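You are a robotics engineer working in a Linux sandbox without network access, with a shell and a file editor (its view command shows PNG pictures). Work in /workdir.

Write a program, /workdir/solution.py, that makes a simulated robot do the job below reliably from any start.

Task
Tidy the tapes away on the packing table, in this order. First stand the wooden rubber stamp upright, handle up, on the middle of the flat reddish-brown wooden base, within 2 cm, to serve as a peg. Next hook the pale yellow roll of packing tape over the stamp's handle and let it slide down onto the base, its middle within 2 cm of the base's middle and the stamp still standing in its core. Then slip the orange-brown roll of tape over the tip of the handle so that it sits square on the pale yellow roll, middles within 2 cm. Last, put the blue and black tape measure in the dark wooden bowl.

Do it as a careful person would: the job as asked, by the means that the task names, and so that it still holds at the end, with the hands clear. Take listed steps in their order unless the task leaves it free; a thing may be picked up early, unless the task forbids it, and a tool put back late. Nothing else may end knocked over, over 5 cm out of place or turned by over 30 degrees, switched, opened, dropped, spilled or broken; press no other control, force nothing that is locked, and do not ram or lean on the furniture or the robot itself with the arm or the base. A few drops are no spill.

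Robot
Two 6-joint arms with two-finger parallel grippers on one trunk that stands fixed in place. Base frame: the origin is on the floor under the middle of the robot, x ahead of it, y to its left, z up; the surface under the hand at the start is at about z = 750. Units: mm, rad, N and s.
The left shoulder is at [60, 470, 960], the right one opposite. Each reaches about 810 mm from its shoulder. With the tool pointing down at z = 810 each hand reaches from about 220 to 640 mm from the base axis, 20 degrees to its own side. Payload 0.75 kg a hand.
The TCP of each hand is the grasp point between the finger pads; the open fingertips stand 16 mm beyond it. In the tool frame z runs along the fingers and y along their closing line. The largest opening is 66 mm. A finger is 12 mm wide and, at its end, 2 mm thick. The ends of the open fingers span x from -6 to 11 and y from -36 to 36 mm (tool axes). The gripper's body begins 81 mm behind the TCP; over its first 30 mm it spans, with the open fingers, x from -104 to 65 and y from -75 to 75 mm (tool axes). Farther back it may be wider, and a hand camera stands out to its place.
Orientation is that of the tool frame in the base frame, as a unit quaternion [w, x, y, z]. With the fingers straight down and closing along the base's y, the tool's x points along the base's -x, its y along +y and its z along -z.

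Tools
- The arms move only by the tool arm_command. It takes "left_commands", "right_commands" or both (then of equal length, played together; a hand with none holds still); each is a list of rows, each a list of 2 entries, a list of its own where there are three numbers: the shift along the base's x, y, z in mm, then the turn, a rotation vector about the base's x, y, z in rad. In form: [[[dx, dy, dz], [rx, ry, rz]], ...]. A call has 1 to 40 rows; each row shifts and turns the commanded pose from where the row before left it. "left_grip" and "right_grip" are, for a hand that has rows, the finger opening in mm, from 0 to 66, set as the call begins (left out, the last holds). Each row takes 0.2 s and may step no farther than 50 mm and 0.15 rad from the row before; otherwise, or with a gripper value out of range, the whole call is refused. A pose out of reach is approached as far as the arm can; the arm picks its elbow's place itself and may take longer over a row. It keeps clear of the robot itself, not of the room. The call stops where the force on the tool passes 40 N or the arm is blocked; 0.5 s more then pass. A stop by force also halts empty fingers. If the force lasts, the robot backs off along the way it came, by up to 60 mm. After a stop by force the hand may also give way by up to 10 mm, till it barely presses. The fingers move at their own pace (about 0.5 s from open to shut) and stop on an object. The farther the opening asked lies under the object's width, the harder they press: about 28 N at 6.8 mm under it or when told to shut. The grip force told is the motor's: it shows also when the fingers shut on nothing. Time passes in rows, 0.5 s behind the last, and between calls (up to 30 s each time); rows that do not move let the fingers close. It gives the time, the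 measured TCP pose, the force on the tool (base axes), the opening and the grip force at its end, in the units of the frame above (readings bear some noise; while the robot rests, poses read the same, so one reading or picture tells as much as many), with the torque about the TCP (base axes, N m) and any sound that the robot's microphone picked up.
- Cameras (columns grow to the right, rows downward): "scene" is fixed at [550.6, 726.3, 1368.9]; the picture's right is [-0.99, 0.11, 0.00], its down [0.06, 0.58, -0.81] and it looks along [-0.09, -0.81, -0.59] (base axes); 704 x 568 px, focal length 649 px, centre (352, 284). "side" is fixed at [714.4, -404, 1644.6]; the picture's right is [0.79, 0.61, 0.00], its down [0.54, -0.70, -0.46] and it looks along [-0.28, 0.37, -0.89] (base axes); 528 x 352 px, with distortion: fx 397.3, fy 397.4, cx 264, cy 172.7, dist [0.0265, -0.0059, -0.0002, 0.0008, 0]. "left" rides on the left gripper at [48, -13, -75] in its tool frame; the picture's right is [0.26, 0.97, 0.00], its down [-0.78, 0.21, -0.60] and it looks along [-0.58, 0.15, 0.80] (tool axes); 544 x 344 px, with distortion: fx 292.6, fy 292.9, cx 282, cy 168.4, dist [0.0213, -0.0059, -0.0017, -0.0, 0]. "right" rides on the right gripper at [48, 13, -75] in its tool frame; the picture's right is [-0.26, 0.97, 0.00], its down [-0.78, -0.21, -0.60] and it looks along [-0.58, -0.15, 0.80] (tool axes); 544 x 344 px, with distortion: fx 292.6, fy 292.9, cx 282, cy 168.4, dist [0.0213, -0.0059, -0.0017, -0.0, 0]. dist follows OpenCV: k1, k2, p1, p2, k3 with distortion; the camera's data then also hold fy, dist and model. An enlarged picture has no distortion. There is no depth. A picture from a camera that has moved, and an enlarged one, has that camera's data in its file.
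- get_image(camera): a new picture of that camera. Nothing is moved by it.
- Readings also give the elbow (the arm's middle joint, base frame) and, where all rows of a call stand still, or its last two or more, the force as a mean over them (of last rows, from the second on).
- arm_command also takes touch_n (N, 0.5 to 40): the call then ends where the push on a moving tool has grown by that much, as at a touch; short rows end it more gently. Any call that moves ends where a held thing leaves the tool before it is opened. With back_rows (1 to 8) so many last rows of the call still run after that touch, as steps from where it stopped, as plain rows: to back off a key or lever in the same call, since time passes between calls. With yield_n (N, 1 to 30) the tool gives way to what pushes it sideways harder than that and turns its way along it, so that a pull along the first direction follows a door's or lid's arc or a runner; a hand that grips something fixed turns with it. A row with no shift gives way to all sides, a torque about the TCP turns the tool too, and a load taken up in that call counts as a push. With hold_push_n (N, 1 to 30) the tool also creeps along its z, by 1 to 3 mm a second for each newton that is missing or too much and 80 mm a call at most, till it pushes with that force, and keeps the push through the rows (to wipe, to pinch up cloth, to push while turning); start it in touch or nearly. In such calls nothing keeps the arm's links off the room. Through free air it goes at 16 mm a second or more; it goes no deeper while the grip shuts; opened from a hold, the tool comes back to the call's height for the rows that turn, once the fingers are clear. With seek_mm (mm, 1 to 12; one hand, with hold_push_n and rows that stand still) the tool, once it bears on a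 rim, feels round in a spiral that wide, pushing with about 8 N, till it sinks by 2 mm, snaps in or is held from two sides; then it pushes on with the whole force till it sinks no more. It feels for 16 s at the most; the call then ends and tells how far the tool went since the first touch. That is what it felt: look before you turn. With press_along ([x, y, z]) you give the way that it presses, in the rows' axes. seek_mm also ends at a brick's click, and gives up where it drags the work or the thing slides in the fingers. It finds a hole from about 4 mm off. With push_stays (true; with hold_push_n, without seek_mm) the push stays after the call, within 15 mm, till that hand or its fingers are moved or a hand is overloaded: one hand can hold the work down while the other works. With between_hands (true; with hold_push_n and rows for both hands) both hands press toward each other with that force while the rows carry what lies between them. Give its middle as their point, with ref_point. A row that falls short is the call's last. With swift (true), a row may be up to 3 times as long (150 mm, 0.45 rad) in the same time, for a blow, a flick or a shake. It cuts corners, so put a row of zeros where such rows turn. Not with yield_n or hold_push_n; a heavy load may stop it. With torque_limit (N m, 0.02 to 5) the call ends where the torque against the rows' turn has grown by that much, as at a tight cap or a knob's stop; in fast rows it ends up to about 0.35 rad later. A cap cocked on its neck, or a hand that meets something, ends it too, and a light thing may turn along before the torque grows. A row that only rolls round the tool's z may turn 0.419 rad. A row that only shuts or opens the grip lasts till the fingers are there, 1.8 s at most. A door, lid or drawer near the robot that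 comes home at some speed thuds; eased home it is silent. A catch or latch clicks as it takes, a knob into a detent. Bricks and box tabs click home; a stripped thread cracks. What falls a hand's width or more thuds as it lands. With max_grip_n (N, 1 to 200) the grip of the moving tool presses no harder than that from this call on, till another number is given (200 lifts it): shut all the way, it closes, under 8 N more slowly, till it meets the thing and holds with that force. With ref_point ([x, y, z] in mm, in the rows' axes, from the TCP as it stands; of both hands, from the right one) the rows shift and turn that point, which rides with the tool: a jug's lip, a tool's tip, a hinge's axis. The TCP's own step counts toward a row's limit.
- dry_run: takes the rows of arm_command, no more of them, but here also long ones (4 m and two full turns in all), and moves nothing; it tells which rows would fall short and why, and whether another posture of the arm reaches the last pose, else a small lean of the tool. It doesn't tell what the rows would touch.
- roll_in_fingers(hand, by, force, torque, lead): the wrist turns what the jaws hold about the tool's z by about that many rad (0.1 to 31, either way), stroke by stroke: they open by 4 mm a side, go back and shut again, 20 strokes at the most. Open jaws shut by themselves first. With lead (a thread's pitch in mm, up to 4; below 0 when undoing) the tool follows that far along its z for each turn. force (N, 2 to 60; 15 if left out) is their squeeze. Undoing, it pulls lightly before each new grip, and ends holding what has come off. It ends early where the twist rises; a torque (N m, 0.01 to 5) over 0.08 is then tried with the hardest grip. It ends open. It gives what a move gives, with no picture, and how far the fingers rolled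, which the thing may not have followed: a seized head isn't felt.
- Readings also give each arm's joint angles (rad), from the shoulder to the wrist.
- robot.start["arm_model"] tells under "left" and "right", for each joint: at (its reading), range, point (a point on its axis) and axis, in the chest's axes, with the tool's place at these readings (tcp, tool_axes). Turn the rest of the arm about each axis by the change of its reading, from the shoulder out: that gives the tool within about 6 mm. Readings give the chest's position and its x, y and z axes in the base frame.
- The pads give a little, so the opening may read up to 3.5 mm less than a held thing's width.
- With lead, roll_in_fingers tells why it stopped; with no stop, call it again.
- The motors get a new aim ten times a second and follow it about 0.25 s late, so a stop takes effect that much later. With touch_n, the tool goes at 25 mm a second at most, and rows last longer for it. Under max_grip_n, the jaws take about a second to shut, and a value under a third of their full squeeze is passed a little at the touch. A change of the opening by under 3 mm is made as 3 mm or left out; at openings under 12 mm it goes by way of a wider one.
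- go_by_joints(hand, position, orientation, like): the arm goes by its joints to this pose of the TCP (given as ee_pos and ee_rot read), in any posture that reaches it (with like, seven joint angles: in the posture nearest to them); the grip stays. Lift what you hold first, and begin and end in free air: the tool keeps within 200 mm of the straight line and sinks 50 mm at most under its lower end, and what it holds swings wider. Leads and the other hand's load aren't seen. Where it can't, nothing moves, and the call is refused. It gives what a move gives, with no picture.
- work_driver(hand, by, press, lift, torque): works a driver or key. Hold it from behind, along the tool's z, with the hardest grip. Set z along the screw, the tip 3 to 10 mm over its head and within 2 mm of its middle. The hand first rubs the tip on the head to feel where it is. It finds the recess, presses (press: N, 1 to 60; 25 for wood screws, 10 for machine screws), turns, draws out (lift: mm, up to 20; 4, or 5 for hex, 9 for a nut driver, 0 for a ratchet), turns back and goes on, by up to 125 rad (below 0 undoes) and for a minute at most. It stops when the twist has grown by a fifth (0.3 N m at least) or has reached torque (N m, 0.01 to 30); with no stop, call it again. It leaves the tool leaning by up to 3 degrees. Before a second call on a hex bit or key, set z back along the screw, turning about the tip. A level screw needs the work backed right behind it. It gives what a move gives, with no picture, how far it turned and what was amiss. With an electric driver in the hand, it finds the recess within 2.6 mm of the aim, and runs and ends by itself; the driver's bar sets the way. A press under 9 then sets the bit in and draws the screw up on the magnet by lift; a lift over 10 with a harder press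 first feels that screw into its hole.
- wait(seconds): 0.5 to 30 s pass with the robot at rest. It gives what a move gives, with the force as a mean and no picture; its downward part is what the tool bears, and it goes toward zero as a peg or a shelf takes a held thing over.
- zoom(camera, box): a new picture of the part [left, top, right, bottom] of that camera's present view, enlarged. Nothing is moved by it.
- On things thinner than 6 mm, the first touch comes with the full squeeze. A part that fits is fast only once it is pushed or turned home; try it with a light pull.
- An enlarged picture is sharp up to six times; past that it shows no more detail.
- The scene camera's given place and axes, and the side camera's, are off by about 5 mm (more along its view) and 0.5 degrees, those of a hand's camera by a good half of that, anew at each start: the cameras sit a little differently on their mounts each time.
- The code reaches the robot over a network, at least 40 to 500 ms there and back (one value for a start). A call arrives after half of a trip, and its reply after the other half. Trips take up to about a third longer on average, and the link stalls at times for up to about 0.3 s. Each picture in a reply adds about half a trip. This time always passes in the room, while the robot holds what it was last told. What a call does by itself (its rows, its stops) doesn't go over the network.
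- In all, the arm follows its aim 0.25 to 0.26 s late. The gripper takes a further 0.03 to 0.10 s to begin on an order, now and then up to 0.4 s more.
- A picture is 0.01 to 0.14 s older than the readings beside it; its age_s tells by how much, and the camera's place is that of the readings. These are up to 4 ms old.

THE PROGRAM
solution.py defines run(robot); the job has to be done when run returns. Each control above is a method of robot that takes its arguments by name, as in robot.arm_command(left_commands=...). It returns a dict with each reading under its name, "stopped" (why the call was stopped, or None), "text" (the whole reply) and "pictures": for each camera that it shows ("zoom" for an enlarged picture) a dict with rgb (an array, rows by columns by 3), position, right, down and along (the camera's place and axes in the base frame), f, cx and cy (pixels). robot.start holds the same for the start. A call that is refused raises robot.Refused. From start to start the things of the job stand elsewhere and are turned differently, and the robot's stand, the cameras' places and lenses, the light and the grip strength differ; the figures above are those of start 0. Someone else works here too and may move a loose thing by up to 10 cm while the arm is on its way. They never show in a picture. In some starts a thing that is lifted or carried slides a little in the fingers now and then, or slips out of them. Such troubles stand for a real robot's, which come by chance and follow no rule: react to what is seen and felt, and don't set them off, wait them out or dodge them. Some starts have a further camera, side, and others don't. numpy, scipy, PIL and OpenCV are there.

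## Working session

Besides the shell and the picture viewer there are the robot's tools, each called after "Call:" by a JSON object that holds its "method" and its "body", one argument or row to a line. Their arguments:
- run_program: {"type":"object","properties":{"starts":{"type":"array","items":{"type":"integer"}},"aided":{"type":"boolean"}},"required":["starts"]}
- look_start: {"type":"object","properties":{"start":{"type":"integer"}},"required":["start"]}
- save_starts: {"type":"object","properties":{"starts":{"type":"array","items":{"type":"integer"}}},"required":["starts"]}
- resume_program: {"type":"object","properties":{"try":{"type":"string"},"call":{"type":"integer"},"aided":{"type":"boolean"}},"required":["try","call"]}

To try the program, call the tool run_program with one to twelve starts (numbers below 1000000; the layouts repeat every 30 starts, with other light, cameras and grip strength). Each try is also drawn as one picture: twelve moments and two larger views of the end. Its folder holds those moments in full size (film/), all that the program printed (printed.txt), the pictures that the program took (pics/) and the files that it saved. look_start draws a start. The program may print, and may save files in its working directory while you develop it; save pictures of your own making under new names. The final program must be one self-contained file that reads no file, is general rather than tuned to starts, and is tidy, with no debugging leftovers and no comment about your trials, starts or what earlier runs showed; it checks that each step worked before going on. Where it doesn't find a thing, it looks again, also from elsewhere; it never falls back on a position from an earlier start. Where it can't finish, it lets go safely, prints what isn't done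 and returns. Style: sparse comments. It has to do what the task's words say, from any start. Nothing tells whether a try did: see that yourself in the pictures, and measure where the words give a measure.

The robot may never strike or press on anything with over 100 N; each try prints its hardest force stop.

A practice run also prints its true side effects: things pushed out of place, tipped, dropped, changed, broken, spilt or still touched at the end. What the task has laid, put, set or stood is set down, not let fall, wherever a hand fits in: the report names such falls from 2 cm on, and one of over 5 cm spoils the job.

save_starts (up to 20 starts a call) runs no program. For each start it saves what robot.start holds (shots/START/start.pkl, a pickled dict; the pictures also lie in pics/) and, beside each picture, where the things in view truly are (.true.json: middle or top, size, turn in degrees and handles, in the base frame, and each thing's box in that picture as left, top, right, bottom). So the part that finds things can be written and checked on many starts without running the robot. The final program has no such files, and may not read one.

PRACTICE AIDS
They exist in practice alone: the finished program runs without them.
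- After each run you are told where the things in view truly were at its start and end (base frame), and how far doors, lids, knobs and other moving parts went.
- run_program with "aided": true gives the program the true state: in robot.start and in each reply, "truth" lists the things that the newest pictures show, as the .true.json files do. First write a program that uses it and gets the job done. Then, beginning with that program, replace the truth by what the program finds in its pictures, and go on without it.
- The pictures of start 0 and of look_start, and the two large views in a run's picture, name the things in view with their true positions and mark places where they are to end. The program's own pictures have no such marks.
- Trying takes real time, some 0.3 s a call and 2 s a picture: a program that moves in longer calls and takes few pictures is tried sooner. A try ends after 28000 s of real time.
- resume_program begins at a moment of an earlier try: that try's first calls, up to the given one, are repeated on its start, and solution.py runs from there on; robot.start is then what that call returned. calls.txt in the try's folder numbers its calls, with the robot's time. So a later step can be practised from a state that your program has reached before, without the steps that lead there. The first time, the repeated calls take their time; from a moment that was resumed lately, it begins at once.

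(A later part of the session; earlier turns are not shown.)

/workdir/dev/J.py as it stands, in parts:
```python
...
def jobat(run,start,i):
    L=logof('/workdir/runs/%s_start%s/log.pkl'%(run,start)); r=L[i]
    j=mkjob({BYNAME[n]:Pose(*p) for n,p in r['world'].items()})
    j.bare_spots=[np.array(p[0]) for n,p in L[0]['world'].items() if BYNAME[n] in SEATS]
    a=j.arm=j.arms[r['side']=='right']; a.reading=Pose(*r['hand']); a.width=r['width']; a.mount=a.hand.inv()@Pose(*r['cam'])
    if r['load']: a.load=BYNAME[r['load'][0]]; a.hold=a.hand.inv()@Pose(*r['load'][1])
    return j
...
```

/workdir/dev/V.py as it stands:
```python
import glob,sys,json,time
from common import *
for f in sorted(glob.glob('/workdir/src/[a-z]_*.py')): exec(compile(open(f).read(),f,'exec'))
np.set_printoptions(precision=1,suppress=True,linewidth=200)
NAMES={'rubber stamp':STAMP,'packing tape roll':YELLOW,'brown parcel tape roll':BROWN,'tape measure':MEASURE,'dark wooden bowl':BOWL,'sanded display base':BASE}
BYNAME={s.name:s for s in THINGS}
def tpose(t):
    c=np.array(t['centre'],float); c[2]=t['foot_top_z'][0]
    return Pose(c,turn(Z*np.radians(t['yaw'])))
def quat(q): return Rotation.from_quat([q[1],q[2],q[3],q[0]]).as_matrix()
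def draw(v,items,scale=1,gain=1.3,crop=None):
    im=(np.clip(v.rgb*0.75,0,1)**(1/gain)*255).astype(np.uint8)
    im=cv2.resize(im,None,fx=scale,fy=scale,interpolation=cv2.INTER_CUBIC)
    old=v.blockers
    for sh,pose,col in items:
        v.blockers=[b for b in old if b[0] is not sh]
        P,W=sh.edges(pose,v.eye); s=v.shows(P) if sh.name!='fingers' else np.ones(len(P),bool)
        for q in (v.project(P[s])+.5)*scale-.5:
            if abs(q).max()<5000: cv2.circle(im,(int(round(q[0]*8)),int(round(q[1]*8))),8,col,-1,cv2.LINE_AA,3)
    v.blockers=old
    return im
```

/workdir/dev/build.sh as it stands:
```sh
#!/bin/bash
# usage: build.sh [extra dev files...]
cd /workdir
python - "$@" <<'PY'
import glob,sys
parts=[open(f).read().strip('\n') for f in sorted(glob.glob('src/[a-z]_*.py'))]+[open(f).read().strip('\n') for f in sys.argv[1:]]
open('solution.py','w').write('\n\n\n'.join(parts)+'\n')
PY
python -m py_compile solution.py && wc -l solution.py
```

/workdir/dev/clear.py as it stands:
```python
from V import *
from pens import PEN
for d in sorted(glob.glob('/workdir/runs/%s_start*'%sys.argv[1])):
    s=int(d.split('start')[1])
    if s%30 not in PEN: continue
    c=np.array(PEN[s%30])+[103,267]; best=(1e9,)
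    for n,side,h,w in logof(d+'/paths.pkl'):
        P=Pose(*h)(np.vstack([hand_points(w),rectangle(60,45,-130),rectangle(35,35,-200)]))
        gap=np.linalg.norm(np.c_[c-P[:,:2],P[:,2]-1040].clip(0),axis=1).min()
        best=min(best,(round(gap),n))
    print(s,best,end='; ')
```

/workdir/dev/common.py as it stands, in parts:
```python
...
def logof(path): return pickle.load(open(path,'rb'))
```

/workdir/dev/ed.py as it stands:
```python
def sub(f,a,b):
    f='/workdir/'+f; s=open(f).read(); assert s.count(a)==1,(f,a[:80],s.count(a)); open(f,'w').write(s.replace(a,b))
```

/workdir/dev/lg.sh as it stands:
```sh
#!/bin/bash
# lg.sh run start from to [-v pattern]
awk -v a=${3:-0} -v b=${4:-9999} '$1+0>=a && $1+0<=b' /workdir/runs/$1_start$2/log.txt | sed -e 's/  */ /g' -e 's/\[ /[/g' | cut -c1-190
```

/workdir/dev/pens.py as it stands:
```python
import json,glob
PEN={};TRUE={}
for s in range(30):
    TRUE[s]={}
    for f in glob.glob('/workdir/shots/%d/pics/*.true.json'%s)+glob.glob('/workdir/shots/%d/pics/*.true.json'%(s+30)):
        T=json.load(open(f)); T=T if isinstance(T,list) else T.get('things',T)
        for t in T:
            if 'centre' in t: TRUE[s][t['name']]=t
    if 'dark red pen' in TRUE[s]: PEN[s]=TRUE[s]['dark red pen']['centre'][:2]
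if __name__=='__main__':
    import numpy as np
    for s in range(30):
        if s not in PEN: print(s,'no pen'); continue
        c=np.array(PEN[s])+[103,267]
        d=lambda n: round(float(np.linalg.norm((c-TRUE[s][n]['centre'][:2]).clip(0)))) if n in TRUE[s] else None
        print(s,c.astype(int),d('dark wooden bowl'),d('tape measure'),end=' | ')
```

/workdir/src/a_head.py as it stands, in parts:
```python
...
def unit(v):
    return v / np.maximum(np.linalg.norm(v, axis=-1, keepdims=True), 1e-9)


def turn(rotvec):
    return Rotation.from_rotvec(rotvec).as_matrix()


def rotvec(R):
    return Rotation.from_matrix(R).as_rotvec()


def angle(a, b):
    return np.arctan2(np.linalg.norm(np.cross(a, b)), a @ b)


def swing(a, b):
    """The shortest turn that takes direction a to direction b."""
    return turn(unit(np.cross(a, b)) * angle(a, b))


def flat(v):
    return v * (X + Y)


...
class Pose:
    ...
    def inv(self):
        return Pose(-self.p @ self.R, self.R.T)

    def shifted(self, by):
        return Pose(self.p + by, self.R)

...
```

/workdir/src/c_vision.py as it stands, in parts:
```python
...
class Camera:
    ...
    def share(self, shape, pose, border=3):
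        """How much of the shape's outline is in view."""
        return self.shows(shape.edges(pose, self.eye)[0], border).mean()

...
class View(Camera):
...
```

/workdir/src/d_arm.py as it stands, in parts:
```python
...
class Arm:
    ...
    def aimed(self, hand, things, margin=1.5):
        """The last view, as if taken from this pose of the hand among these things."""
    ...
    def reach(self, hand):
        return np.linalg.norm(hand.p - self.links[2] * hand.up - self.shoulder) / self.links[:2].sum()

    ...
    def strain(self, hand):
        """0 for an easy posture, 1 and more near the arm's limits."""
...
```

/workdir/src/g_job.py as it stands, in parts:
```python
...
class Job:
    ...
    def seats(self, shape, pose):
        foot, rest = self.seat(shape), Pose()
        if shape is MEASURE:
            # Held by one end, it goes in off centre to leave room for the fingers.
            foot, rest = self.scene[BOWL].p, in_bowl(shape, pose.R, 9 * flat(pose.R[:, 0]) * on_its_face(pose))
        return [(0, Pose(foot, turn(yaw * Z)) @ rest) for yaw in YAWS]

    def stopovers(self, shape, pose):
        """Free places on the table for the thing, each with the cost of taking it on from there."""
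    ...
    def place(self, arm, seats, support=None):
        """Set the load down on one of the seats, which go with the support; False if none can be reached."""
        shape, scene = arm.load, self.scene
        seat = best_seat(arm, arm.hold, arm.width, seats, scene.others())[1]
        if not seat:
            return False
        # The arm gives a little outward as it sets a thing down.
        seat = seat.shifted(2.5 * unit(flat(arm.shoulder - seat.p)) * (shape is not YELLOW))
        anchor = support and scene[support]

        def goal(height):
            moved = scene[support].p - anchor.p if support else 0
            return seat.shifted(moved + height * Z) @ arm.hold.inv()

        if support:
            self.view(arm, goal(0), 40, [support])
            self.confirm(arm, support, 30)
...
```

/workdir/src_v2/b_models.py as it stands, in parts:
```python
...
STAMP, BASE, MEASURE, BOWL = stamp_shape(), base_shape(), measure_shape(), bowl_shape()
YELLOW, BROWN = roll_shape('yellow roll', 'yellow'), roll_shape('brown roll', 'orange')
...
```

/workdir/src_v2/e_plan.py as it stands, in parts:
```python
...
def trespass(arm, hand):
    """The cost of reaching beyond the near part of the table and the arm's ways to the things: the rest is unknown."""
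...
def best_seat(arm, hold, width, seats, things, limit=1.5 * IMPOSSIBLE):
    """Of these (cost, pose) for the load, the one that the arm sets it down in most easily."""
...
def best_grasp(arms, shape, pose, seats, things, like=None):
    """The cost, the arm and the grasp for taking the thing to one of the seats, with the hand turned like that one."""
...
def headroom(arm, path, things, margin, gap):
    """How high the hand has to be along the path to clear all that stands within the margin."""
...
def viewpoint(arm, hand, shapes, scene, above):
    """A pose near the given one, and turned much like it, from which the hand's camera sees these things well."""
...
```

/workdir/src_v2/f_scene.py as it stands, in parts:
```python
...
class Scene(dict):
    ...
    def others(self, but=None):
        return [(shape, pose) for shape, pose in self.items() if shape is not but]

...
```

```bash
cd /workdir/dev; cat > t34.py <<'E'
from J import *
for run,st,i in (('028',457,10),('022',157,10),('022',172,10),('022',142,10)):
    try: L=logof('/workdir/runs/%s_start%s/log.pkl'%(run,st))
    except Exception as e: print(run,st,e); continue
    i=[k for k,r in enumerate(L) if r['load'] and r['load'][0]=='yellow roll'][0]
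    j=jobat(run,st,i); a=j.arm; sc=j.scene; a.view=View(L[i]['pic'])
    seat=best_seat(a,a.hold,a.width,j.seats(YELLOW,a.hand@a.hold),sc.others())[1]
    hand=seat@a.hold.inv(); print(run,st,'hand',hand.p,'lean',np.degrees(angle(hand.up,-Z)),'back',unit(flat(hand.R[:,0])))
    back, aside = unit(flat(hand.R[:, 0])), unit(flat(hand.R[:, 1])); O=[]
    for righted in (0,0.45,0.9):
        R = turn(righted * rotvec(swing(hand.up, -Z))) @ hand.R
        for aa in range(-20, 261, 30):
            for b in range(-120, 121, 30):
                there = Pose(hand.p + aa * back + b * aside, R)
                there.p[2] = max(hand.p[2] + 40, headroom(a, [there], sc.others(), 60, 28))
                cost = 0.12 * a.strain(there) + 0.3 * trespass(a, there)
                d= np.linalg.norm(there.p - hand.p) / 700 + 0.2 * righted
                sh=[a.aimed(there, sc.others(s), 5).share(s, sc[s], border=25) for s in (STAMP,BASE)]
                O.append((cost+d-sh[0],cost,d,*sh,righted,aa,b,*there.p))
    O=np.array(O); np.set_printoptions(precision=2)
    print(O[np.argsort(O[:,0])[:4]]); O=O[O[:,3]>0.2]; print(O[np.argsort(O[:,0])[:5]])
E
OMP_NUM_THREADS=1 timeout 500 python t34.py; ls /workdir/runs | grep -E "start(157|172|142|127)"
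```

```text
028 457 hand [476.4 -16.6 813.2] lean 46.15150796632737 back [-1.   0.1 -0. ]
[[  0.24   0.09   0.15   0.     0.     0.    10.     0.   466.39 -15.86 919.18]
 [  0.24   0.08   0.16   0.     0.     0.   -20.   -30.   493.95 -47.94 919.18]
 [  0.25   0.09   0.16   0.     0.     0.    40.     0.   436.47 -13.7  919.18]
 [  0.25   0.09   0.16   0.     0.     0.    10.   -30.   464.03 -45.77 919.18]]
[[  0.82   0.56   0.48   0.22   0.     0.45 250.    90.   234.09  91.18 881.82]
 [  0.87   0.84   0.25   0.22   0.31   0.   130.    90.   353.77  82.52 888.72]
 [  1.51   1.32   0.45   0.25   0.     0.9  160.    60.   321.49  54.78 887.46]
 [ 11.77  12.23   0.27   0.74   0.35   0.   130.   120.   356.13 112.42 888.72]
 [ 11.84  12.35   0.25   0.76   0.29   0.   100.   120.   386.05 110.26 888.72]]
022 157 [Errno 2] No such file or directory: '/workdir/runs/022_start157/log.pkl'
022 172 [Errno 2] No such file or directory: '/workdir/runs/022_start172/log.pkl'
022 142 [Errno 2] No such file or directory: '/workdir/runs/022_start142/log.pkl'
021_start127
021_start142
021_start157
021_start172
```

```bash
cd /workdir/dev; cat > t35.py <<'E'
import J
from J import *
import V
G=best_grasp.__globals__
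for run,st in (('028',457),('021',157),('021',127),('021',172),('021',142),('028',414),('027',414),('027',411)):
    try: L=logof('/workdir/runs/%s_start%s/log.pkl'%(run,st))
    except Exception as e: continue
    i=[k for k,r in enumerate(L) if r['load'] and r['load'][0]=='yellow roll'][0]-3
    j=jobat(run,st,i); sc=j.scene; a=j.arms[1]; a.view=View(L[i]['pic']); print(run,st,'stamp',sc[STAMP].p,'yellow',sc[YELLOW].p)
    for lean in (0,10,20,27,34,40,46):
        G['LEANS']=np.radians([lean]); S=j.seats(YELLOW,sc[YELLOW]); a.load=None
        c,arm,g=best_grasp(j.arms,YELLOW,sc[YELLOW],S,sc.others(YELLOW))
        if not g: print('  ',lean,'none'); continue
        c2,seat=best_seat(arm,g.hand.inv(),g.width,S,sc.others(YELLOW)); hand=seat@g.hand
        y=sc.pop(YELLOW); arm.view=a.view; arm.load=YELLOW; arm.hold=g.hand.inv(); arm.width=14
        vp=viewpoint(arm,hand,[STAMP],sc,40); sh=arm.aimed(vp,sc.others(STAMP),5).share(STAMP,sc[STAMP],border=25)
        sh2=[arm.aimed(hand.shifted(h*Z),sc.others(STAMP),1.5).share(STAMP,sc[STAMP]) for h in (80,32)]
        arm.load=None; sc[YELLOW]=y
        print('  ',lean,arm.side,'%.1f+%.1f'%(c-c2,c2),'reach %.3f %.3f'%(arm.reach(hand),arm.reach(hand.shifted(100*Z))),'view %.2f'%sh,np.round(sh2,2).tolist())
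E
OMP_NUM_THREADS=1 timeout 500 python t35.py
```

```text
028 457 stamp [474.9  25.  770. ] yellow [ 354.6 -228.2  750. ]
   0 none
   10 none
   20 right 0.3+4.9 reach 0.937 0.963 view 0.14 [0.0, 0.21]
   27 right 0.5+5.3 reach 0.905 0.929 view 0.57 [0.0, 0.12]
   34 right 0.8+6.6 reach 0.875 0.897 view 0.64 [0.0, 0.07]
   40 right 1.1+5.2 reach 0.917 0.934 view 0.81 [0.0, 0.03]
   46 right 1.4+3.7 reach 0.895 0.908 view 0.73 [0.0, 0.0]
021 157 stamp [477.4  37.7 770. ] yellow [ 361.8 -225.4  750. ]
   0 none
   10 none
   20 right 0.3+9.0 reach 0.955 0.981 view 0.13 [0.0, 0.2]
   27 right 0.5+5.9 reach 0.922 0.946 view 0.83 [0.0, 0.12]
   34 right 0.8+6.5 reach 0.894 0.915 view 0.68 [0.0, 0.06]
   40 right 1.1+5.1 reach 0.872 0.889 view 0.76 [0.0, 0.04]
   46 right 1.4+3.7 reach 0.912 0.924 view 0.78 [0.0, 0.01]
021 127 stamp [475.1  20.2 770. ] yellow [ 357.1 -231.6  750. ]
   0 none
   10 none
   20 right 0.3+4.2 reach 0.931 0.957 view 0.22 [0.09, 0.27]
   27 right 0.5+5.2 reach 0.899 0.923 view 0.38 [0.0, 0.13]
   34 right 0.8+6.6 reach 0.891 0.912 view 0.00 [0.0, 0.07]
   40 right 1.1+5.1 reach 0.875 0.892 view 0.00 [0.0, 0.04]
   46 right 1.4+3.8 reach 0.890 0.903 view 0.69 [0.0, 0.01]
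021 172 stamp [471.1  60.3 770. ] yellow [ 354.9 -199.3  750. ]
   0 none
   10 none
   20 none
   27 right 0.5+8.0 reach 0.944 0.968 view 0.54 [0.0, 0.13]
   34 right 0.8+6.7 reach 0.910 0.931 view 0.83 [0.0, 0.07]
   40 right 1.0+5.1 reach 0.897 0.914 view 0.38 [0.0, 0.04]
   46 right 1.3+3.8 reach 0.915 0.928 view 0.00 [0.0, 0.01]
021 142 stamp [472.3  64.9 770. ] yellow [ 362.4 -205.2  750. ]
   0 none
   10 none
   20 none
   27 right 0.5+9.6 reach 0.951 0.975 view 0.53 [0.0, 0.11]
   34 right 0.8+6.8 reach 0.917 0.938 view 0.81 [0.0, 0.07]
   40 right 1.0+5.1 reach 0.904 0.921 view 0.41 [0.0, 0.04]
   46 right 1.3+3.8 reach 0.885 0.898 view 0.71 [0.0, 0.0]
027 414 stamp [463.9 -19.5 770. ] yellow [ 488.9 -187.5  750. ]
   0 right 0.0+4.4 reach 0.930 0.960 view 0.60 [0.6, 0.62]
   10 right 0.1+2.7 reach 0.913 0.942 view 0.47 [0.17, 0.55]
   20 right 0.3+2.6 reach 0.869 0.898 view 0.75 [0.06, 0.24]
   27 right 0.5+5.1 reach 0.849 0.875 view 0.44 [0.0, 0.13]
   34 right 0.7+6.4 reach 0.880 0.901 view 0.93 [0.0, 0.06]
   40 right 1.0+5.1 reach 0.910 0.927 view 1.00 [0.0, 0.04]
   46 right 1.3+3.5 reach 0.905 0.918 view 0.00 [0.0, 0.01]
027 411 stamp [357.4  62.7 770. ] yellow [ 321.4 -132.6  750. ]
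   0 right 0.0+5.4 reach 0.938 0.968 view 0.68 [0.59, 0.65]
   10 right 0.1+3.1 reach 0.922 0.951 view 0.48 [0.18, 0.54]
   20 right 0.3+2.7 reach 0.878 0.906 view 0.78 [0.02, 0.24]
   27 right 0.5+5.0 reach 0.855 0.881 view 0.42 [0.0, 0.13]
   34 right 0.7+6.4 reach 0.895 0.916 view 0.95 [0.0, 0.07]
   40 left 1.2+4.9 reach 0.824 0.843 view 1.00 [0.19, 0.02]
   46 right 1.2+3.5 reach 0.904 0.917 view 0.00 [0.0, 0.01]
```

```bash
cd /workdir/dev; cat > t36.py <<'E'
from J import *
import time
for run,st in (('028',457),('021',157),('021',127),('021',172),('021',142),('027',414),('027',411)):
    L=logof('/workdir/runs/%s_start%s/log.pkl'%(run,st))
    i=[k for k,r in enumerate(L) if r['load'] and r['load'][0]=='yellow roll'][0]-3
    j=jobat(run,st,i); sc=j.scene; sh=YELLOW; t0=time.time()
    c=best_grasp(j.arms,sh,sc[sh],j.seats(sh,sc[sh]),sc.others(sh))[0]
    stops=j.stopovers(sh,sc[sh]); c1,arm,g=best_grasp(j.arms,sh,sc[sh],stops,sc.others(sh)); c2,seat=best_seat(arm,g.hand.inv(),g.width,stops,sc.others(sh))
    c3,arm3,g3=best_grasp(j.arms,sh,seat,j.seats(sh,seat),sc.others(sh))
    print(run,st,'direct %.1f'%c,'stops',sorted({(round(k,1),tuple(p.p[:2].round())) for k,p in stops})[::1][:6],'->',arm.side,'%.1f'%c1,seat.p,'lean',round(np.degrees(angle(g.hand.up,-Z))),'then',arm3.side,'%.1f'%c3,'lean',round(np.degrees(angle(g3.hand.up,-Z))),'%.0fs'%(time.time()-t0))
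    print('    ',{s.name[:5]:p.p[:2].round().tolist() for s,p in sc.items()},np.round(j.bare_spots)[:,:2].tolist())
E
OMP_NUM_THREADS=1 timeout 500 python t36.py | sed 's/np.float64//g'
```

```text
028 457 direct 5.2 stops [((2.5), ((363.0), (-221.0))), ((2.6), ((441.0), (-181.0)))] -> right 2.6 [ 362.7 -221.2  750. ] lean 0 then right 5.1 lean 46 19s
     {'base': [475.0, 27.0], 'bowl': [590.0, 193.0], 'yello': [355.0, -228.0], 'brown': [337.0, 69.0], 'tape ': [345.0, 235.0], 'stamp': [475.0, 25.0]} [[441.0, -181.0], [363.0, -221.0], [337.0, 73.0], [347.0, 235.0]]
021 157 direct 5.1 stops [((2.5), ((455.0), (-156.0))), ((2.6), ((360.0), (-233.0)))] -> right 2.5 [ 455.4 -156.   750. ] lean 0 then right 5.0 lean 46 15s
     {'base': [477.0, 37.0], 'bowl': [591.0, 201.0], 'yello': [362.0, -225.0], 'brown': [338.0, 75.0], 'tape ': [342.0, 239.0], 'stamp': [477.0, 38.0]} [[455.0, -156.0], [360.0, -233.0], [338.0, 84.0], [342.0, 229.0]]
021 127 direct 4.6 stops [((2.2), ((449.0), (-176.0))), ((2.3), ((359.0), (-233.0)))] -> right 2.2 [ 448.9 -175.8  750. ] lean 0 then right 4.5 lean 20 18s
     {'base': [474.0, 22.0], 'bowl': [590.0, 182.0], 'yello': [357.0, -232.0], 'brown': [335.0, 63.0], 'tape ': [343.0, 229.0], 'stamp': [475.0, 20.0]} [[449.0, -176.0], [359.0, -233.0], [334.0, 64.0], [342.0, 231.0]]
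021 172 direct 5.1 stops [((2.5), ((355.0), (-199.0)))] -> right 2.5 [ 354.9 -199.3  750. ] lean 0 then right 5.1 lean 46 14s
     {'base': [471.0, 58.0], 'bowl': [587.0, 247.0], 'yello': [355.0, -199.0], 'brown': [325.0, 155.0], 'tape ': [449.0, 415.0], 'stamp': [471.0, 60.0]} [[470.0, -364.0], [355.0, -199.0], [325.0, 155.0], [449.0, 415.0]]
021 142 direct 5.1 stops [((2.5), ((358.0), (-201.0)))] -> right 2.5 [ 357.9 -201.   750. ] lean 0 then right 5.1 lean 46 13s
     {'base': [475.0, 62.0], 'bowl': [581.0, 248.0], 'yello': [362.0, -205.0], 'brown': [322.0, 152.0], 'tape ': [435.0, 417.0], 'stamp': [472.0, 65.0]} [[486.0, -362.0], [358.0, -201.0], [322.0, 152.0], [435.0, 417.0]]
027 414 direct 2.7 stops [((1.4), ((486.0), (-189.0)))] -> right 1.4 [ 486.4 -189.3  750. ] lean 0 then right 2.7 lean 10 21s
     {'base': [466.0, -17.0], 'bowl': [675.0, 150.0], 'yello': [489.0, -187.0], 'brown': [350.0, 152.0], 'tape ': [364.0, 406.0], 'stamp': [464.0, -19.0]} [[384.0, -248.0], [486.0, -189.0], [351.0, 148.0], [364.0, 406.0]]
027 411 direct 3.0 stops [((1.5), ((322.0), (-130.0)))] -> right 1.5 [ 322.2 -130.3  750. ] lean 0 then right 3.0 lean 20 31s
     {'base': [357.0, 62.0], 'bowl': [524.0, 290.0], 'yello': [321.0, -133.0], 'brown': [364.0, 188.0], 'tape ': [328.0, 493.0], 'stamp': [357.0, 63.0]} [[419.0, -254.0], [322.0, -130.0], [364.0, 188.0], [328.0, 493.0]]
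```

```bash
cd /workdir; python - <<'E'
import sys; sys.path.insert(0,'dev')
from ed import sub
sub('src/g_job.py',"""        # The arm gives a little outward as it sets a thing down.
        seat = seat.shifted(2.5 * unit(flat(arm.shoulder - seat.p)) * (shape is not YELLOW))
""","""        # The arm gives a little outward as it sets a thing down, and the yellow roll takes the stamp along.
        seat = seat.shifted({STAMP: 5.5, YELLOW: 0}.get(shape, 2.5) * unit(flat(arm.shoulder - seat.p)))
""")
E
dev/build.sh dev/x_debug.py; grep -n "STAMP: 5.5" solution.py
```

```text
1553 solution.py
1320:        seat = seat.shifted({STAMP: 5.5, YELLOW: 0}.get(shape, 2.5) * unit(flat(arm.shoulder - seat.p)))
```

Call:
{"method": "run_program", "body": {
  "starts": [517,547,577,607,532,562,592,622,528,534,531,512],
  "aided": true
}}

```text
start 517: the program ran to its end; ended at 277 s after 125 calls; force stops 0; side effects: none; picture: runs/029_start517/film.png
truly, at the start (base frame, mm): rubber stamp middle [453.0, -176.0, 789.0], turned 90.0 degrees; sanded display base middle [473.0, 24.0, 760.0], turned -179.0 degrees; packing tape roll middle [361.0, -232.0, 774.0], turned 102.0 degrees; brown parcel tape roll middle [335.0, 65.0, 774.0], turned -39.0 degrees; tape measure middle [343.0, 232.0, 783.0], turned 33.0 degrees; wood bowl top [591.0, 185.0, 757.0], turned -93.0 degrees; dark wooden bowl middle [591.0, 185.0, 778.0], turned -93.0 degrees; dark red pen middle [627.0, 13.0, 757.0], turned 78.0 degrees
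truly, at the end (base frame, mm): rubber stamp middle [474.0, 22.0, 809.0], turned 1.0 degrees; sanded display base middle [473.0, 24.0, 760.0], turned -179.0 degrees; packing tape roll middle [477.0, 20.0, 794.0], turned -7.0 degrees; brown parcel tape roll middle [474.0, 15.0, 842.0], turned 59.0 degrees; tape measure middle [594.0, 185.0, 801.0], turned -25.0 degrees; wood bowl top [595.0, 184.0, 757.0], turned -93.0 degrees
All done.

start 547: the program ran to its end; ended at 298 s after 127 calls; force stops 0; side effects: none; picture: runs/029_start547/film.png
truly, at the start (base frame, mm): rubber stamp middle [453.0, -176.0, 789.0], turned 90.0 degrees; sanded display base middle [473.0, 24.0, 760.0], turned -179.0 degrees; packing tape roll middle [361.0, -232.0, 774.0], turned 102.0 degrees; brown parcel tape roll middle [335.0, 65.0, 774.0], turned -39.0 degrees; tape measure middle [343.0, 232.0, 783.0], turned 33.0 degrees; wood bowl top [591.0, 185.0, 757.0], turned -93.0 degrees; dark wooden bowl middle [591.0, 185.0, 778.0], turned -93.0 degrees; dark red pen middle [627.0, 13.0, 757.0], turned 78.0 degrees
truly, at the end (base frame, mm): rubber stamp middle [470.0, 22.0, 809.0], turned -166.0 degrees; sanded display base middle [473.0, 24.0, 760.0], turned -179.0 degrees; packing tape roll middle [474.0, 23.0, 794.0], turned 30.0 degrees; brown parcel tape roll middle [473.0, 24.0, 842.0], turned -95.0 degrees; tape measure middle [594.0, 184.0, 801.0], turned 171.0 degrees; wood bowl top [594.0, 185.0, 757.0], turned -92.0 degrees
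All done.

start 577: the program ran to its end; ended at 273 s after 129 calls; force stops 0; side effects: none; picture: runs/029_start577/film.png
truly, at the start (base frame, mm): rubber stamp middle [453.0, -176.0, 789.0], turned 90.0 degrees; sanded display base middle [473.0, 24.0, 760.0], turned -179.0 degrees; packing tape roll middle [361.0, -232.0, 774.0], turned 102.0 degrees; brown parcel tape roll middle [335.0, 65.0, 774.0], turned -39.0 degrees; tape measure middle [343.0, 232.0, 783.0], turned 33.0 degrees; wood bowl top [591.0, 185.0, 757.0], turned -93.0 degrees
truly, at the end (base frame, mm): rubber stamp middle [464.0, 23.0, 809.0], turned 3.0 degrees; sanded display base middle [473.0, 24.0, 760.0], turned -179.0 degrees; packing tape roll middle [467.0, 23.0, 794.0], turned 34.0 degrees; brown parcel tape roll middle [464.0, 22.0, 842.0], turned -127.0 degrees; tape measure middle [593.0, 184.0, 801.0], turned -175.0 degrees; wood bowl top [593.0, 184.0, 757.0], turned -93.0 degrees
All done.

start 607: the program ran to its end; ended at 300 s after 122 calls; force stops 0; side effects: none; picture: runs/029_start607/film.png
truly, at the start (base frame, mm): rubber stamp middle [453.0, -176.0, 789.0], turned 90.0 degrees; sanded display base middle [473.0, 24.0, 760.0], turned -179.0 degrees; packing tape roll middle [361.0, -232.0, 774.0], turned 102.0 degrees; brown parcel tape roll middle [335.0, 65.0, 774.0], turned -39.0 degrees; tape measure middle [343.0, 232.0, 783.0], turned 33.0 degrees; wood bowl top [591.0, 185.0, 757.0], turned -93.0 degrees; dark wooden bowl middle [591.0, 185.0, 778.0], turned -93.0 degrees; dark red pen middle [627.0, 13.0, 757.0], turned 78.0 degrees
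truly, at the end (base frame, mm): rubber stamp middle [472.0, 19.0, 809.0], turned -150.0 degrees; sanded display base middle [473.0, 24.0, 760.0], turned -179.0 degrees; packing tape roll middle [475.0, 16.0, 794.0], turned -2.0 degrees; brown parcel tape roll middle [471.0, 18.0, 842.0], turned -107.0 degrees; tape measure middle [594.0, 185.0, 801.0], turned -173.0 degrees; wood bowl top [594.0, 185.0, 757.0], turned -94.0 degrees
All done.

start 532: the program ran to its end; ended at 329 s after 134 calls; force stops 0; side effects: none; picture: runs/029_start532/film.png
truly, at the start (base frame, mm): rubber stamp middle [483.0, -356.0, 789.0], turned 90.0 degrees; sanded display base middle [480.0, 62.0, 760.0], turned 178.0 degrees; packing tape roll middle [365.0, -196.0, 774.0], turned 116.0 degrees; brown parcel tape roll middle [333.0, 155.0, 774.0], turned 139.0 degrees; tape measure middle [447.0, 417.0, 783.0], turned -169.0 degrees; wood bowl top [591.0, 248.0, 757.0], turned -78.0 degrees
truly, at the end (base frame, mm): rubber stamp middle [483.0, 61.0, 809.0], turned 15.0 degrees; sanded display base middle [480.0, 62.0, 760.0], turned 178.0 degrees; packing tape roll middle [486.0, 59.0, 794.0], turned 49.0 degrees; brown parcel tape roll middle [483.0, 62.0, 842.0], turned -128.0 degrees; tape measure middle [593.0, 248.0, 801.0], turned 11.0 degrees; wood bowl top [593.0, 248.0, 757.0], turned -79.0 degrees
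Trying again: the brown roll is not where it was.
All done.

start 562: the program ran to its end; ended at 321 s after 137 calls; force stops 0; side effects: none; picture: runs/029_start562/film.png
truly, at the start (base frame, mm): rubber stamp middle [483.0, -356.0, 789.0], turned 90.0 degrees; sanded display base middle [480.0, 62.0, 760.0], turned 178.0 degrees; packing tape roll middle [365.0, -196.0, 774.0], turned 116.0 degrees; brown parcel tape roll middle [333.0, 155.0, 774.0], turned 139.0 degrees; tape measure middle [447.0, 417.0, 783.0], turned -169.0 degrees; wood bowl top [591.0, 248.0, 757.0], turned -78.0 degrees; dark wooden bowl middle [591.0, 248.0, 778.0], turned -78.0 degrees; dark red pen middle [627.0, 63.0, 757.0], turned 78.0 degrees
truly, at the end (base frame, mm): rubber stamp middle [479.0, 60.0, 809.0], turned 16.0 degrees; sanded display base middle [480.0, 62.0, 760.0], turned 178.0 degrees; packing tape roll middle [481.0, 56.0, 794.0], turned -16.0 degrees; brown parcel tape roll middle [481.0, 58.0, 842.0], turned -136.0 degrees; tape measure middle [586.0, 248.0, 801.0], turned 27.0 degrees; wood bowl top [586.0, 248.0, 757.0], turned -78.0 degrees
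Trying again: the stamp has been lost from sight.
All done.

start 592: the program ran to its end; ended at 280 s after 129 calls; force stops 0; side effects: none; picture: runs/029_start592/film.png
truly, at the start (base frame, mm): rubber stamp middle [483.0, -356.0, 789.0], turned 90.0 degrees; sanded display base middle [480.0, 62.0, 760.0], turned 178.0 degrees; packing tape roll middle [365.0, -196.0, 774.0], turned 115.0 degrees; brown parcel tape roll middle [333.0, 155.0, 774.0], turned 138.0 degrees; tape measure middle [447.0, 417.0, 783.0], turned -169.0 degrees; wood bowl top [591.0, 248.0, 757.0], turned -78.0 degrees; dark wooden bowl middle [591.0, 248.0, 778.0], turned -78.0 degrees; dark red pen middle [627.0, 63.0, 757.0], turned 78.0 degrees
truly, at the end (base frame, mm): rubber stamp middle [480.0, 61.0, 809.0], turned 15.0 degrees; sanded display base middle [480.0, 62.0, 760.0], turned 178.0 degrees; packing tape roll middle [480.0, 59.0, 794.0], turned -10.0 degrees; brown parcel tape roll middle [481.0, 61.0, 842.0], turned -142.0 degrees; tape measure middle [591.0, 248.0, 801.0], turned 26.0 degrees; wood bowl top [591.0, 248.0, 757.0], turned -78.0 degrees
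All done.

start 622: the program ran to its end; ended at 310 s after 129 calls; force stops 0; side effects: none; picture: runs/029_start622/film.png
truly, at the start (base frame, mm): rubber stamp middle [483.0, -356.0, 789.0], turned 90.0 degrees; sanded display base middle [480.0, 62.0, 760.0], turned 178.0 degrees; packing tape roll middle [365.0, -196.0, 774.0], turned 115.0 degrees; brown parcel tape roll middle [333.0, 155.0, 774.0], turned 138.0 degrees; tape measure middle [447.0, 417.0, 783.0], turned -169.0 degrees; wood bowl top [591.0, 248.0, 757.0], turned -78.0 degrees; dark red pen middle [627.0, 63.0, 757.0], turned 78.0 degrees
truly, at the end (base frame, mm): rubber stamp middle [474.0, 53.0, 809.0], turned 31.0 degrees; sanded display base middle [480.0, 62.0, 760.0], turned 178.0 degrees; packing tape roll middle [477.0, 54.0, 794.0], turned -11.0 degrees; brown parcel tape roll middle [477.0, 58.0, 842.0], turned -131.0 degrees; tape measure middle [591.0, 248.0, 801.0], turned 27.0 degrees; wood bowl top [591.0, 248.0, 757.0], turned -78.0 degrees
All done.

start 528: the program ran to its end; ended at 264 s after 123 calls; force stops 0; side effects: none; picture: runs/029_start528/film.png
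truly, at the start (base frame, mm): rubber stamp middle [536.0, -351.0, 789.0], turned 90.0 degrees; sanded display base middle [379.0, 44.0, 760.0], turned -136.0 degrees; packing tape roll middle [344.0, -197.0, 774.0], turned -14.0 degrees; brown parcel tape roll middle [432.0, 230.0, 774.0], turned -79.0 degrees; tape measure middle [409.0, 392.0, 783.0], turned -78.0 degrees; wood bowl top [603.0, 252.0, 757.0], turned -90.0 degrees; dark wooden bowl middle [603.0, 252.0, 778.0], turned -90.0 degrees; dark red pen middle [627.0, 63.0, 757.0], turned 78.0 degrees
truly, at the end (base frame, mm): rubber stamp middle [378.0, 44.0, 809.0], turned 90.0 degrees; sanded display base middle [379.0, 44.0, 760.0], turned -136.0 degrees; packing tape roll middle [379.0, 45.0, 794.0], turned -101.0 degrees; brown parcel tape roll middle [378.0, 47.0, 842.0], turned -71.0 degrees; tape measure middle [603.0, 252.0, 801.0], turned -152.0 degrees; wood bowl top [602.0, 252.0, 757.0], turned -90.0 degrees
All done.

start 534: the program ran to its end; ended at 288 s after 123 calls; force stops 0; side effects: none; picture: runs/029_start534/film.png
truly, at the start (base frame, mm): rubber stamp middle [381.0, -255.0, 789.0], turned 90.0 degrees; sanded display base middle [466.0, -19.0, 760.0], turned 43.0 degrees; packing tape roll middle [489.0, -189.0, 774.0], turned 148.0 degrees; brown parcel tape roll middle [349.0, 150.0, 774.0], turned 20.0 degrees; tape measure middle [360.0, 411.0, 783.0], turned -102.0 degrees; wood bowl top [676.0, 157.0, 757.0], turned -69.0 degrees; dark wooden bowl middle [676.0, 157.0, 778.0], turned -69.0 degrees; dark red pen middle [627.0, 13.0, 757.0], turned 78.0 degrees
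truly, at the end (base frame, mm): rubber stamp middle [467.0, -19.0, 809.0], turned -150.0 degrees; sanded display base middle [466.0, -19.0, 760.0], turned 43.0 degrees; packing tape roll middle [468.0, -19.0, 794.0], turned 144.0 degrees; brown parcel tape roll middle [467.0, -16.0, 842.0], turned 149.0 degrees; tape measure middle [677.0, 158.0, 801.0], turned -20.0 degrees; wood bowl top [677.0, 158.0, 757.0], turned -69.0 degrees
All done.

start 531: the program ran to its end; ended at 250 s after 116 calls; force stops 0; side effects: none; picture: runs/029_start531/film.png
truly, at the start (base frame, mm): rubber stamp middle [415.0, -264.0, 789.0], turned 90.0 degrees; sanded display base middle [351.0, 56.0, 760.0], turned 89.0 degrees; packing tape roll middle [316.0, -139.0, 774.0], turned -49.0 degrees; brown parcel tape roll middle [360.0, 178.0, 774.0], turned -74.0 degrees; tape measure middle [327.0, 476.0, 783.0], turned 99.0 degrees; wood bowl top [521.0, 277.0, 757.0], turned 179.0 degrees; dark wooden bowl middle [521.0, 277.0, 778.0], turned 179.0 degrees; dark red pen middle [577.0, 63.0, 757.0], turned 78.0 degrees; white wrapping sheet middle [697.0, -119.0, 751.0], its own corners [[767.0, -359.0, 751.0], [886.0, 44.0, 751.0], [627.0, 121.0, 752.0], [508.0, -282.0, 750.0]], 100% lying open; white wrapping sheet middle [706.0, -128.0, 751.0], its own corners [[786.0, -364.0, 751.0], [888.0, 43.0, 751.0], [626.0, 108.0, 751.0], [524.0, -299.0, 750.0]], 100% lying open
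truly, at the end (base frame, mm): rubber stamp middle [353.0, 52.0, 809.0], turned 45.0 degrees; sanded display base middle [351.0, 56.0, 760.0], turned 89.0 degrees; packing tape roll middle [356.0, 52.0, 794.0], turned -143.0 degrees; brown parcel tape roll middle [356.0, 54.0, 842.0], turned -70.0 degrees; tape measure middle [521.0, 277.0, 801.0], turned 56.0 degrees; wood bowl top [521.0, 277.0, 757.0], turned 179.0 degrees; dark wooden bowl middle [521.0, 277.0, 778.0], turned 179.0 degrees
All done.

start 512: the program ran to its end; ended at 251 s after 121 calls; force stops 0; side effects: none; picture: runs/029_start512/film.png
truly, at the start (base frame, mm): rubber stamp middle [310.0, -276.0, 789.0], turned 90.0 degrees; sanded display base middle [332.0, 77.0, 760.0], turned -54.0 degrees; packing tape roll middle [309.0, -151.0, 774.0], turned 25.0 degrees; brown parcel tape roll middle [343.0, 331.0, 774.0], turned -22.0 degrees; tape measure middle [489.0, 472.0, 783.0], turned -15.0 degrees; wood bowl top [629.0, 259.0, 757.0], turned 30.0 degrees; dark red pen middle [577.0, 113.0, 757.0], turned 78.0 degrees; dark wooden bowl middle [629.0, 259.0, 778.0], turned 30.0 degrees
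truly, at the end (base frame, mm): rubber stamp middle [331.0, 75.0, 809.0], turned 15.0 degrees; sanded display base middle [332.0, 77.0, 760.0], turned -54.0 degrees; packing tape roll middle [332.0, 77.0, 794.0], turned -82.0 degrees; brown parcel tape roll middle [331.0, 80.0, 842.0], turned -8.0 degrees; tape measure middle [631.0, 259.0, 801.0], turned -17.0 degrees; wood bowl top [631.0, 259.0, 757.0], turned 30.0 degrees; pale pink wrapping sheet middle [632.0, -430.0, 755.0], its own corners [[753.0, -499.0, 751.0], [743.0, -343.0, 763.0], [512.0, -361.0, 758.0], [522.0, -515.0, 756.0]], 100% lying open
All done.
```

```bash
cd /workdir/dev; OMP_NUM_THREADS=1 python stats3.py 029; ./lg.sh 029 562 | grep -B12 -A14 TROUBLE; OMP_NUM_THREADS=1 python clear.py 029 | tail -14
```

```text
12 stamp set [-3.5 -0.6] [2.  0.7] stamp end [-2.7 -0.5] [3.2 2.5] yellow [-1.9 -2.7] [2.9 3.2]
seen 6 [-4.5 -0.6 -1.7 -1.3 -0.7 -3.3] [1.8 0.6 1.6 1.5 2.  3. ]
blind 6 [-2.5 -0.6 -3.8  0.4 -3.  -2.2] [1.7 0.7 3.9 2.9 3.1 3.2]
reach>600 12 [-3.5 -0.6 -2.7 -0.5 -1.9 -2.7] [2.  0.7 3.2 2.5 2.9 3.2]
reach<560 0 [nan nan nan nan nan nan] [nan nan nan nan nan nan]
[[622.  677.8  46.8  -5.8  -0.7 -10.8  -0.9  -8.1  -2.6   0. ]
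 [607.  643.9  21.2  -6.4  -0.1  -4.5  -2.4  -4.9  -6.7   1. ]
 [532.  677.8  46.7  -1.6  -1.2   1.1  -3.    1.4  -6.6   0. ]
 [531.  601.1  10.8  -7.1  -1.6  -2.5  -3.7  -1.1  -6.3   1. ]
 [562.  677.8  45.8  -2.    1.   -2.2  -0.5  -4.1  -4.5   0. ]
 [577.  643.9  44.7  -1.5  -1.3  -6.5   6.3  -4.6   4.    0. ]]
leaning
[[517.  643.9  20.5  -2.2  -0.5  -0.9  -2.1  -0.5  -5.6   1. ]
 [532.  677.8  46.7  -1.6  -1.2   1.1  -3.    1.4  -6.6   0. ]
 [547.  643.9  38.8  -3.6  -0.4  -3.5   1.   -0.1  -1.4   0. ]
 [562.  677.8  45.8  -2.    1.   -2.2  -0.5  -4.1  -4.5   0. ]
 [577.  643.9  44.7  -1.5  -1.3  -6.5   6.3  -4.6   4.    0. ]
 [592.  677.8  46.5  -0.8  -0.6  -0.8  -0.6  -2.4  -1.9   0. ]
 [607.  643.9  21.2  -6.4  -0.1  -4.5  -2.4  -4.9  -6.7   1. ]
 [622.  677.8  46.8  -5.8  -0.7 -10.8  -0.9  -8.1  -2.6   0. ]]
043 PLACE right stamp
044 mv r 8 [-2 0 126] -> [392.8 -158.7 945.1] F [-3 -1 -10] w 13.7 
044 TRUE yello [378, -200, 926] yaw 128 tilt 1 foot 902
045 mv r 38 [-49 238 -20] -> [344.3 76.9 937.6] F [-7 -29 -4] w 13.4 
045 TRUE yello [339, 110, 910] yaw -17 tilt 5 foot 882
046 mv r 2 [5 -1 30] -> [347.2 79.2 946.4] F [8 32 -2] w 13.4 
046 TRUE yello [343, 114, 920] yaw -17 tilt 2 foot 895
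047 mv r 5 [0 -3 -102] -> [347. 75.1 873.2] F [1 6 5] w 13.4 
047 TRUE yello [343, 109, 847] yaw -17 tilt 1 foot 822
048 hunt stamp 0 stamp [483 70 809]
048 #11 base 0.95/0.80/0.30 NO-stamp | dtilt [-0.6 1.6 -1.8] doff [3.3 -6.6 0.6]
048 load [18.4 42.9 13.5] d [0.7 0.1 -0.9] tilt 1.5 0.91/0.77/0.24 REL dist 150 err [5.6 4.8 3.4] true tilt 1
048 TROUBLE the stamp has been lost from sight
048 RECOVER
049 mv r 3 [1 5 43] -> [347.4 75.6 881.2] F [-1 -2 -11] w 13.4 
049 TRUE yello [343, 110, 855] yaw -17 tilt 2 foot 830
049 FIND stamp
050 hunt stamp 0
050 #12 base 0.96/0.82/0.30 NO-stamp | dtilt [0. 0.4 0. ] doff [0.8 0.2 0.2]
050 load [17.5 42.8 14.8] d [-0.9 -0.1 1.3] tilt 1.8 0.92/0.77/0.25
051 mv r 5 [-1 -2 59] -> [348.5 78. 940.6] F [-1 -2 -10] w 13.4 
051 TRUE yello [344, 112, 914] yaw -17 tilt 2 foot 889
052 mv r 33 [-64 -577 78] -> [283.9 -497.3 1053.9] F [-9 2 -10] w 13.4 
052 TRUE yello [266, -453, 1040] yaw -34 tilt 47 foot 976
053 mv l 24 [110 -410 -60] -> [400. 82.5 988.6] F [-16 21 -8] w 66.1 
053 TRUE yello [267, -454, 1041] yaw -34 tilt 46 foot 977
054 hunt stamp 0.8789314910968129 stamp [485 70 806]
512 (66, 107); 517 (119, 119); 528 (123, 109); 531 (103, 113); 532 (116, 130); 534 (62, 110); 547 (105, 110); 562 (107, 123); 577 (96, 115); 592 (114, 126); 607 (100, 116); 622 (105, 126); /workdir/dev/stats3.py:15: RuntimeWarning: Mean of empty slice.
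  for nm,m in (('seen',R[:,9]>0),('blind',R[:,9]==0),('reach>600',R[:,1]>600),('reach<560',R[:,1]<560)): print(nm,m.sum(),R[m,3:9].mean(0),R[m,3:9].std(0))
numpy/_core/_methods.py:136: RuntimeWarning: invalid value encountered in divide
  ret = um.true_divide(
numpy/_core/_methods.py:222: RuntimeWarning: Degrees of freedom <= 0 for slice
  ret = _var(a, axis=axis, dtype=dtype, out=out, ddof=ddof,
numpy/_core/_methods.py:180: RuntimeWarning: invalid value encountered in divide
  arrmean = um.true_divide(arrmean, div, out=arrmean,
numpy/_core/_methods.py:211: RuntimeWarning: invalid value encountered in divide
  ret = um.true_divide(
```

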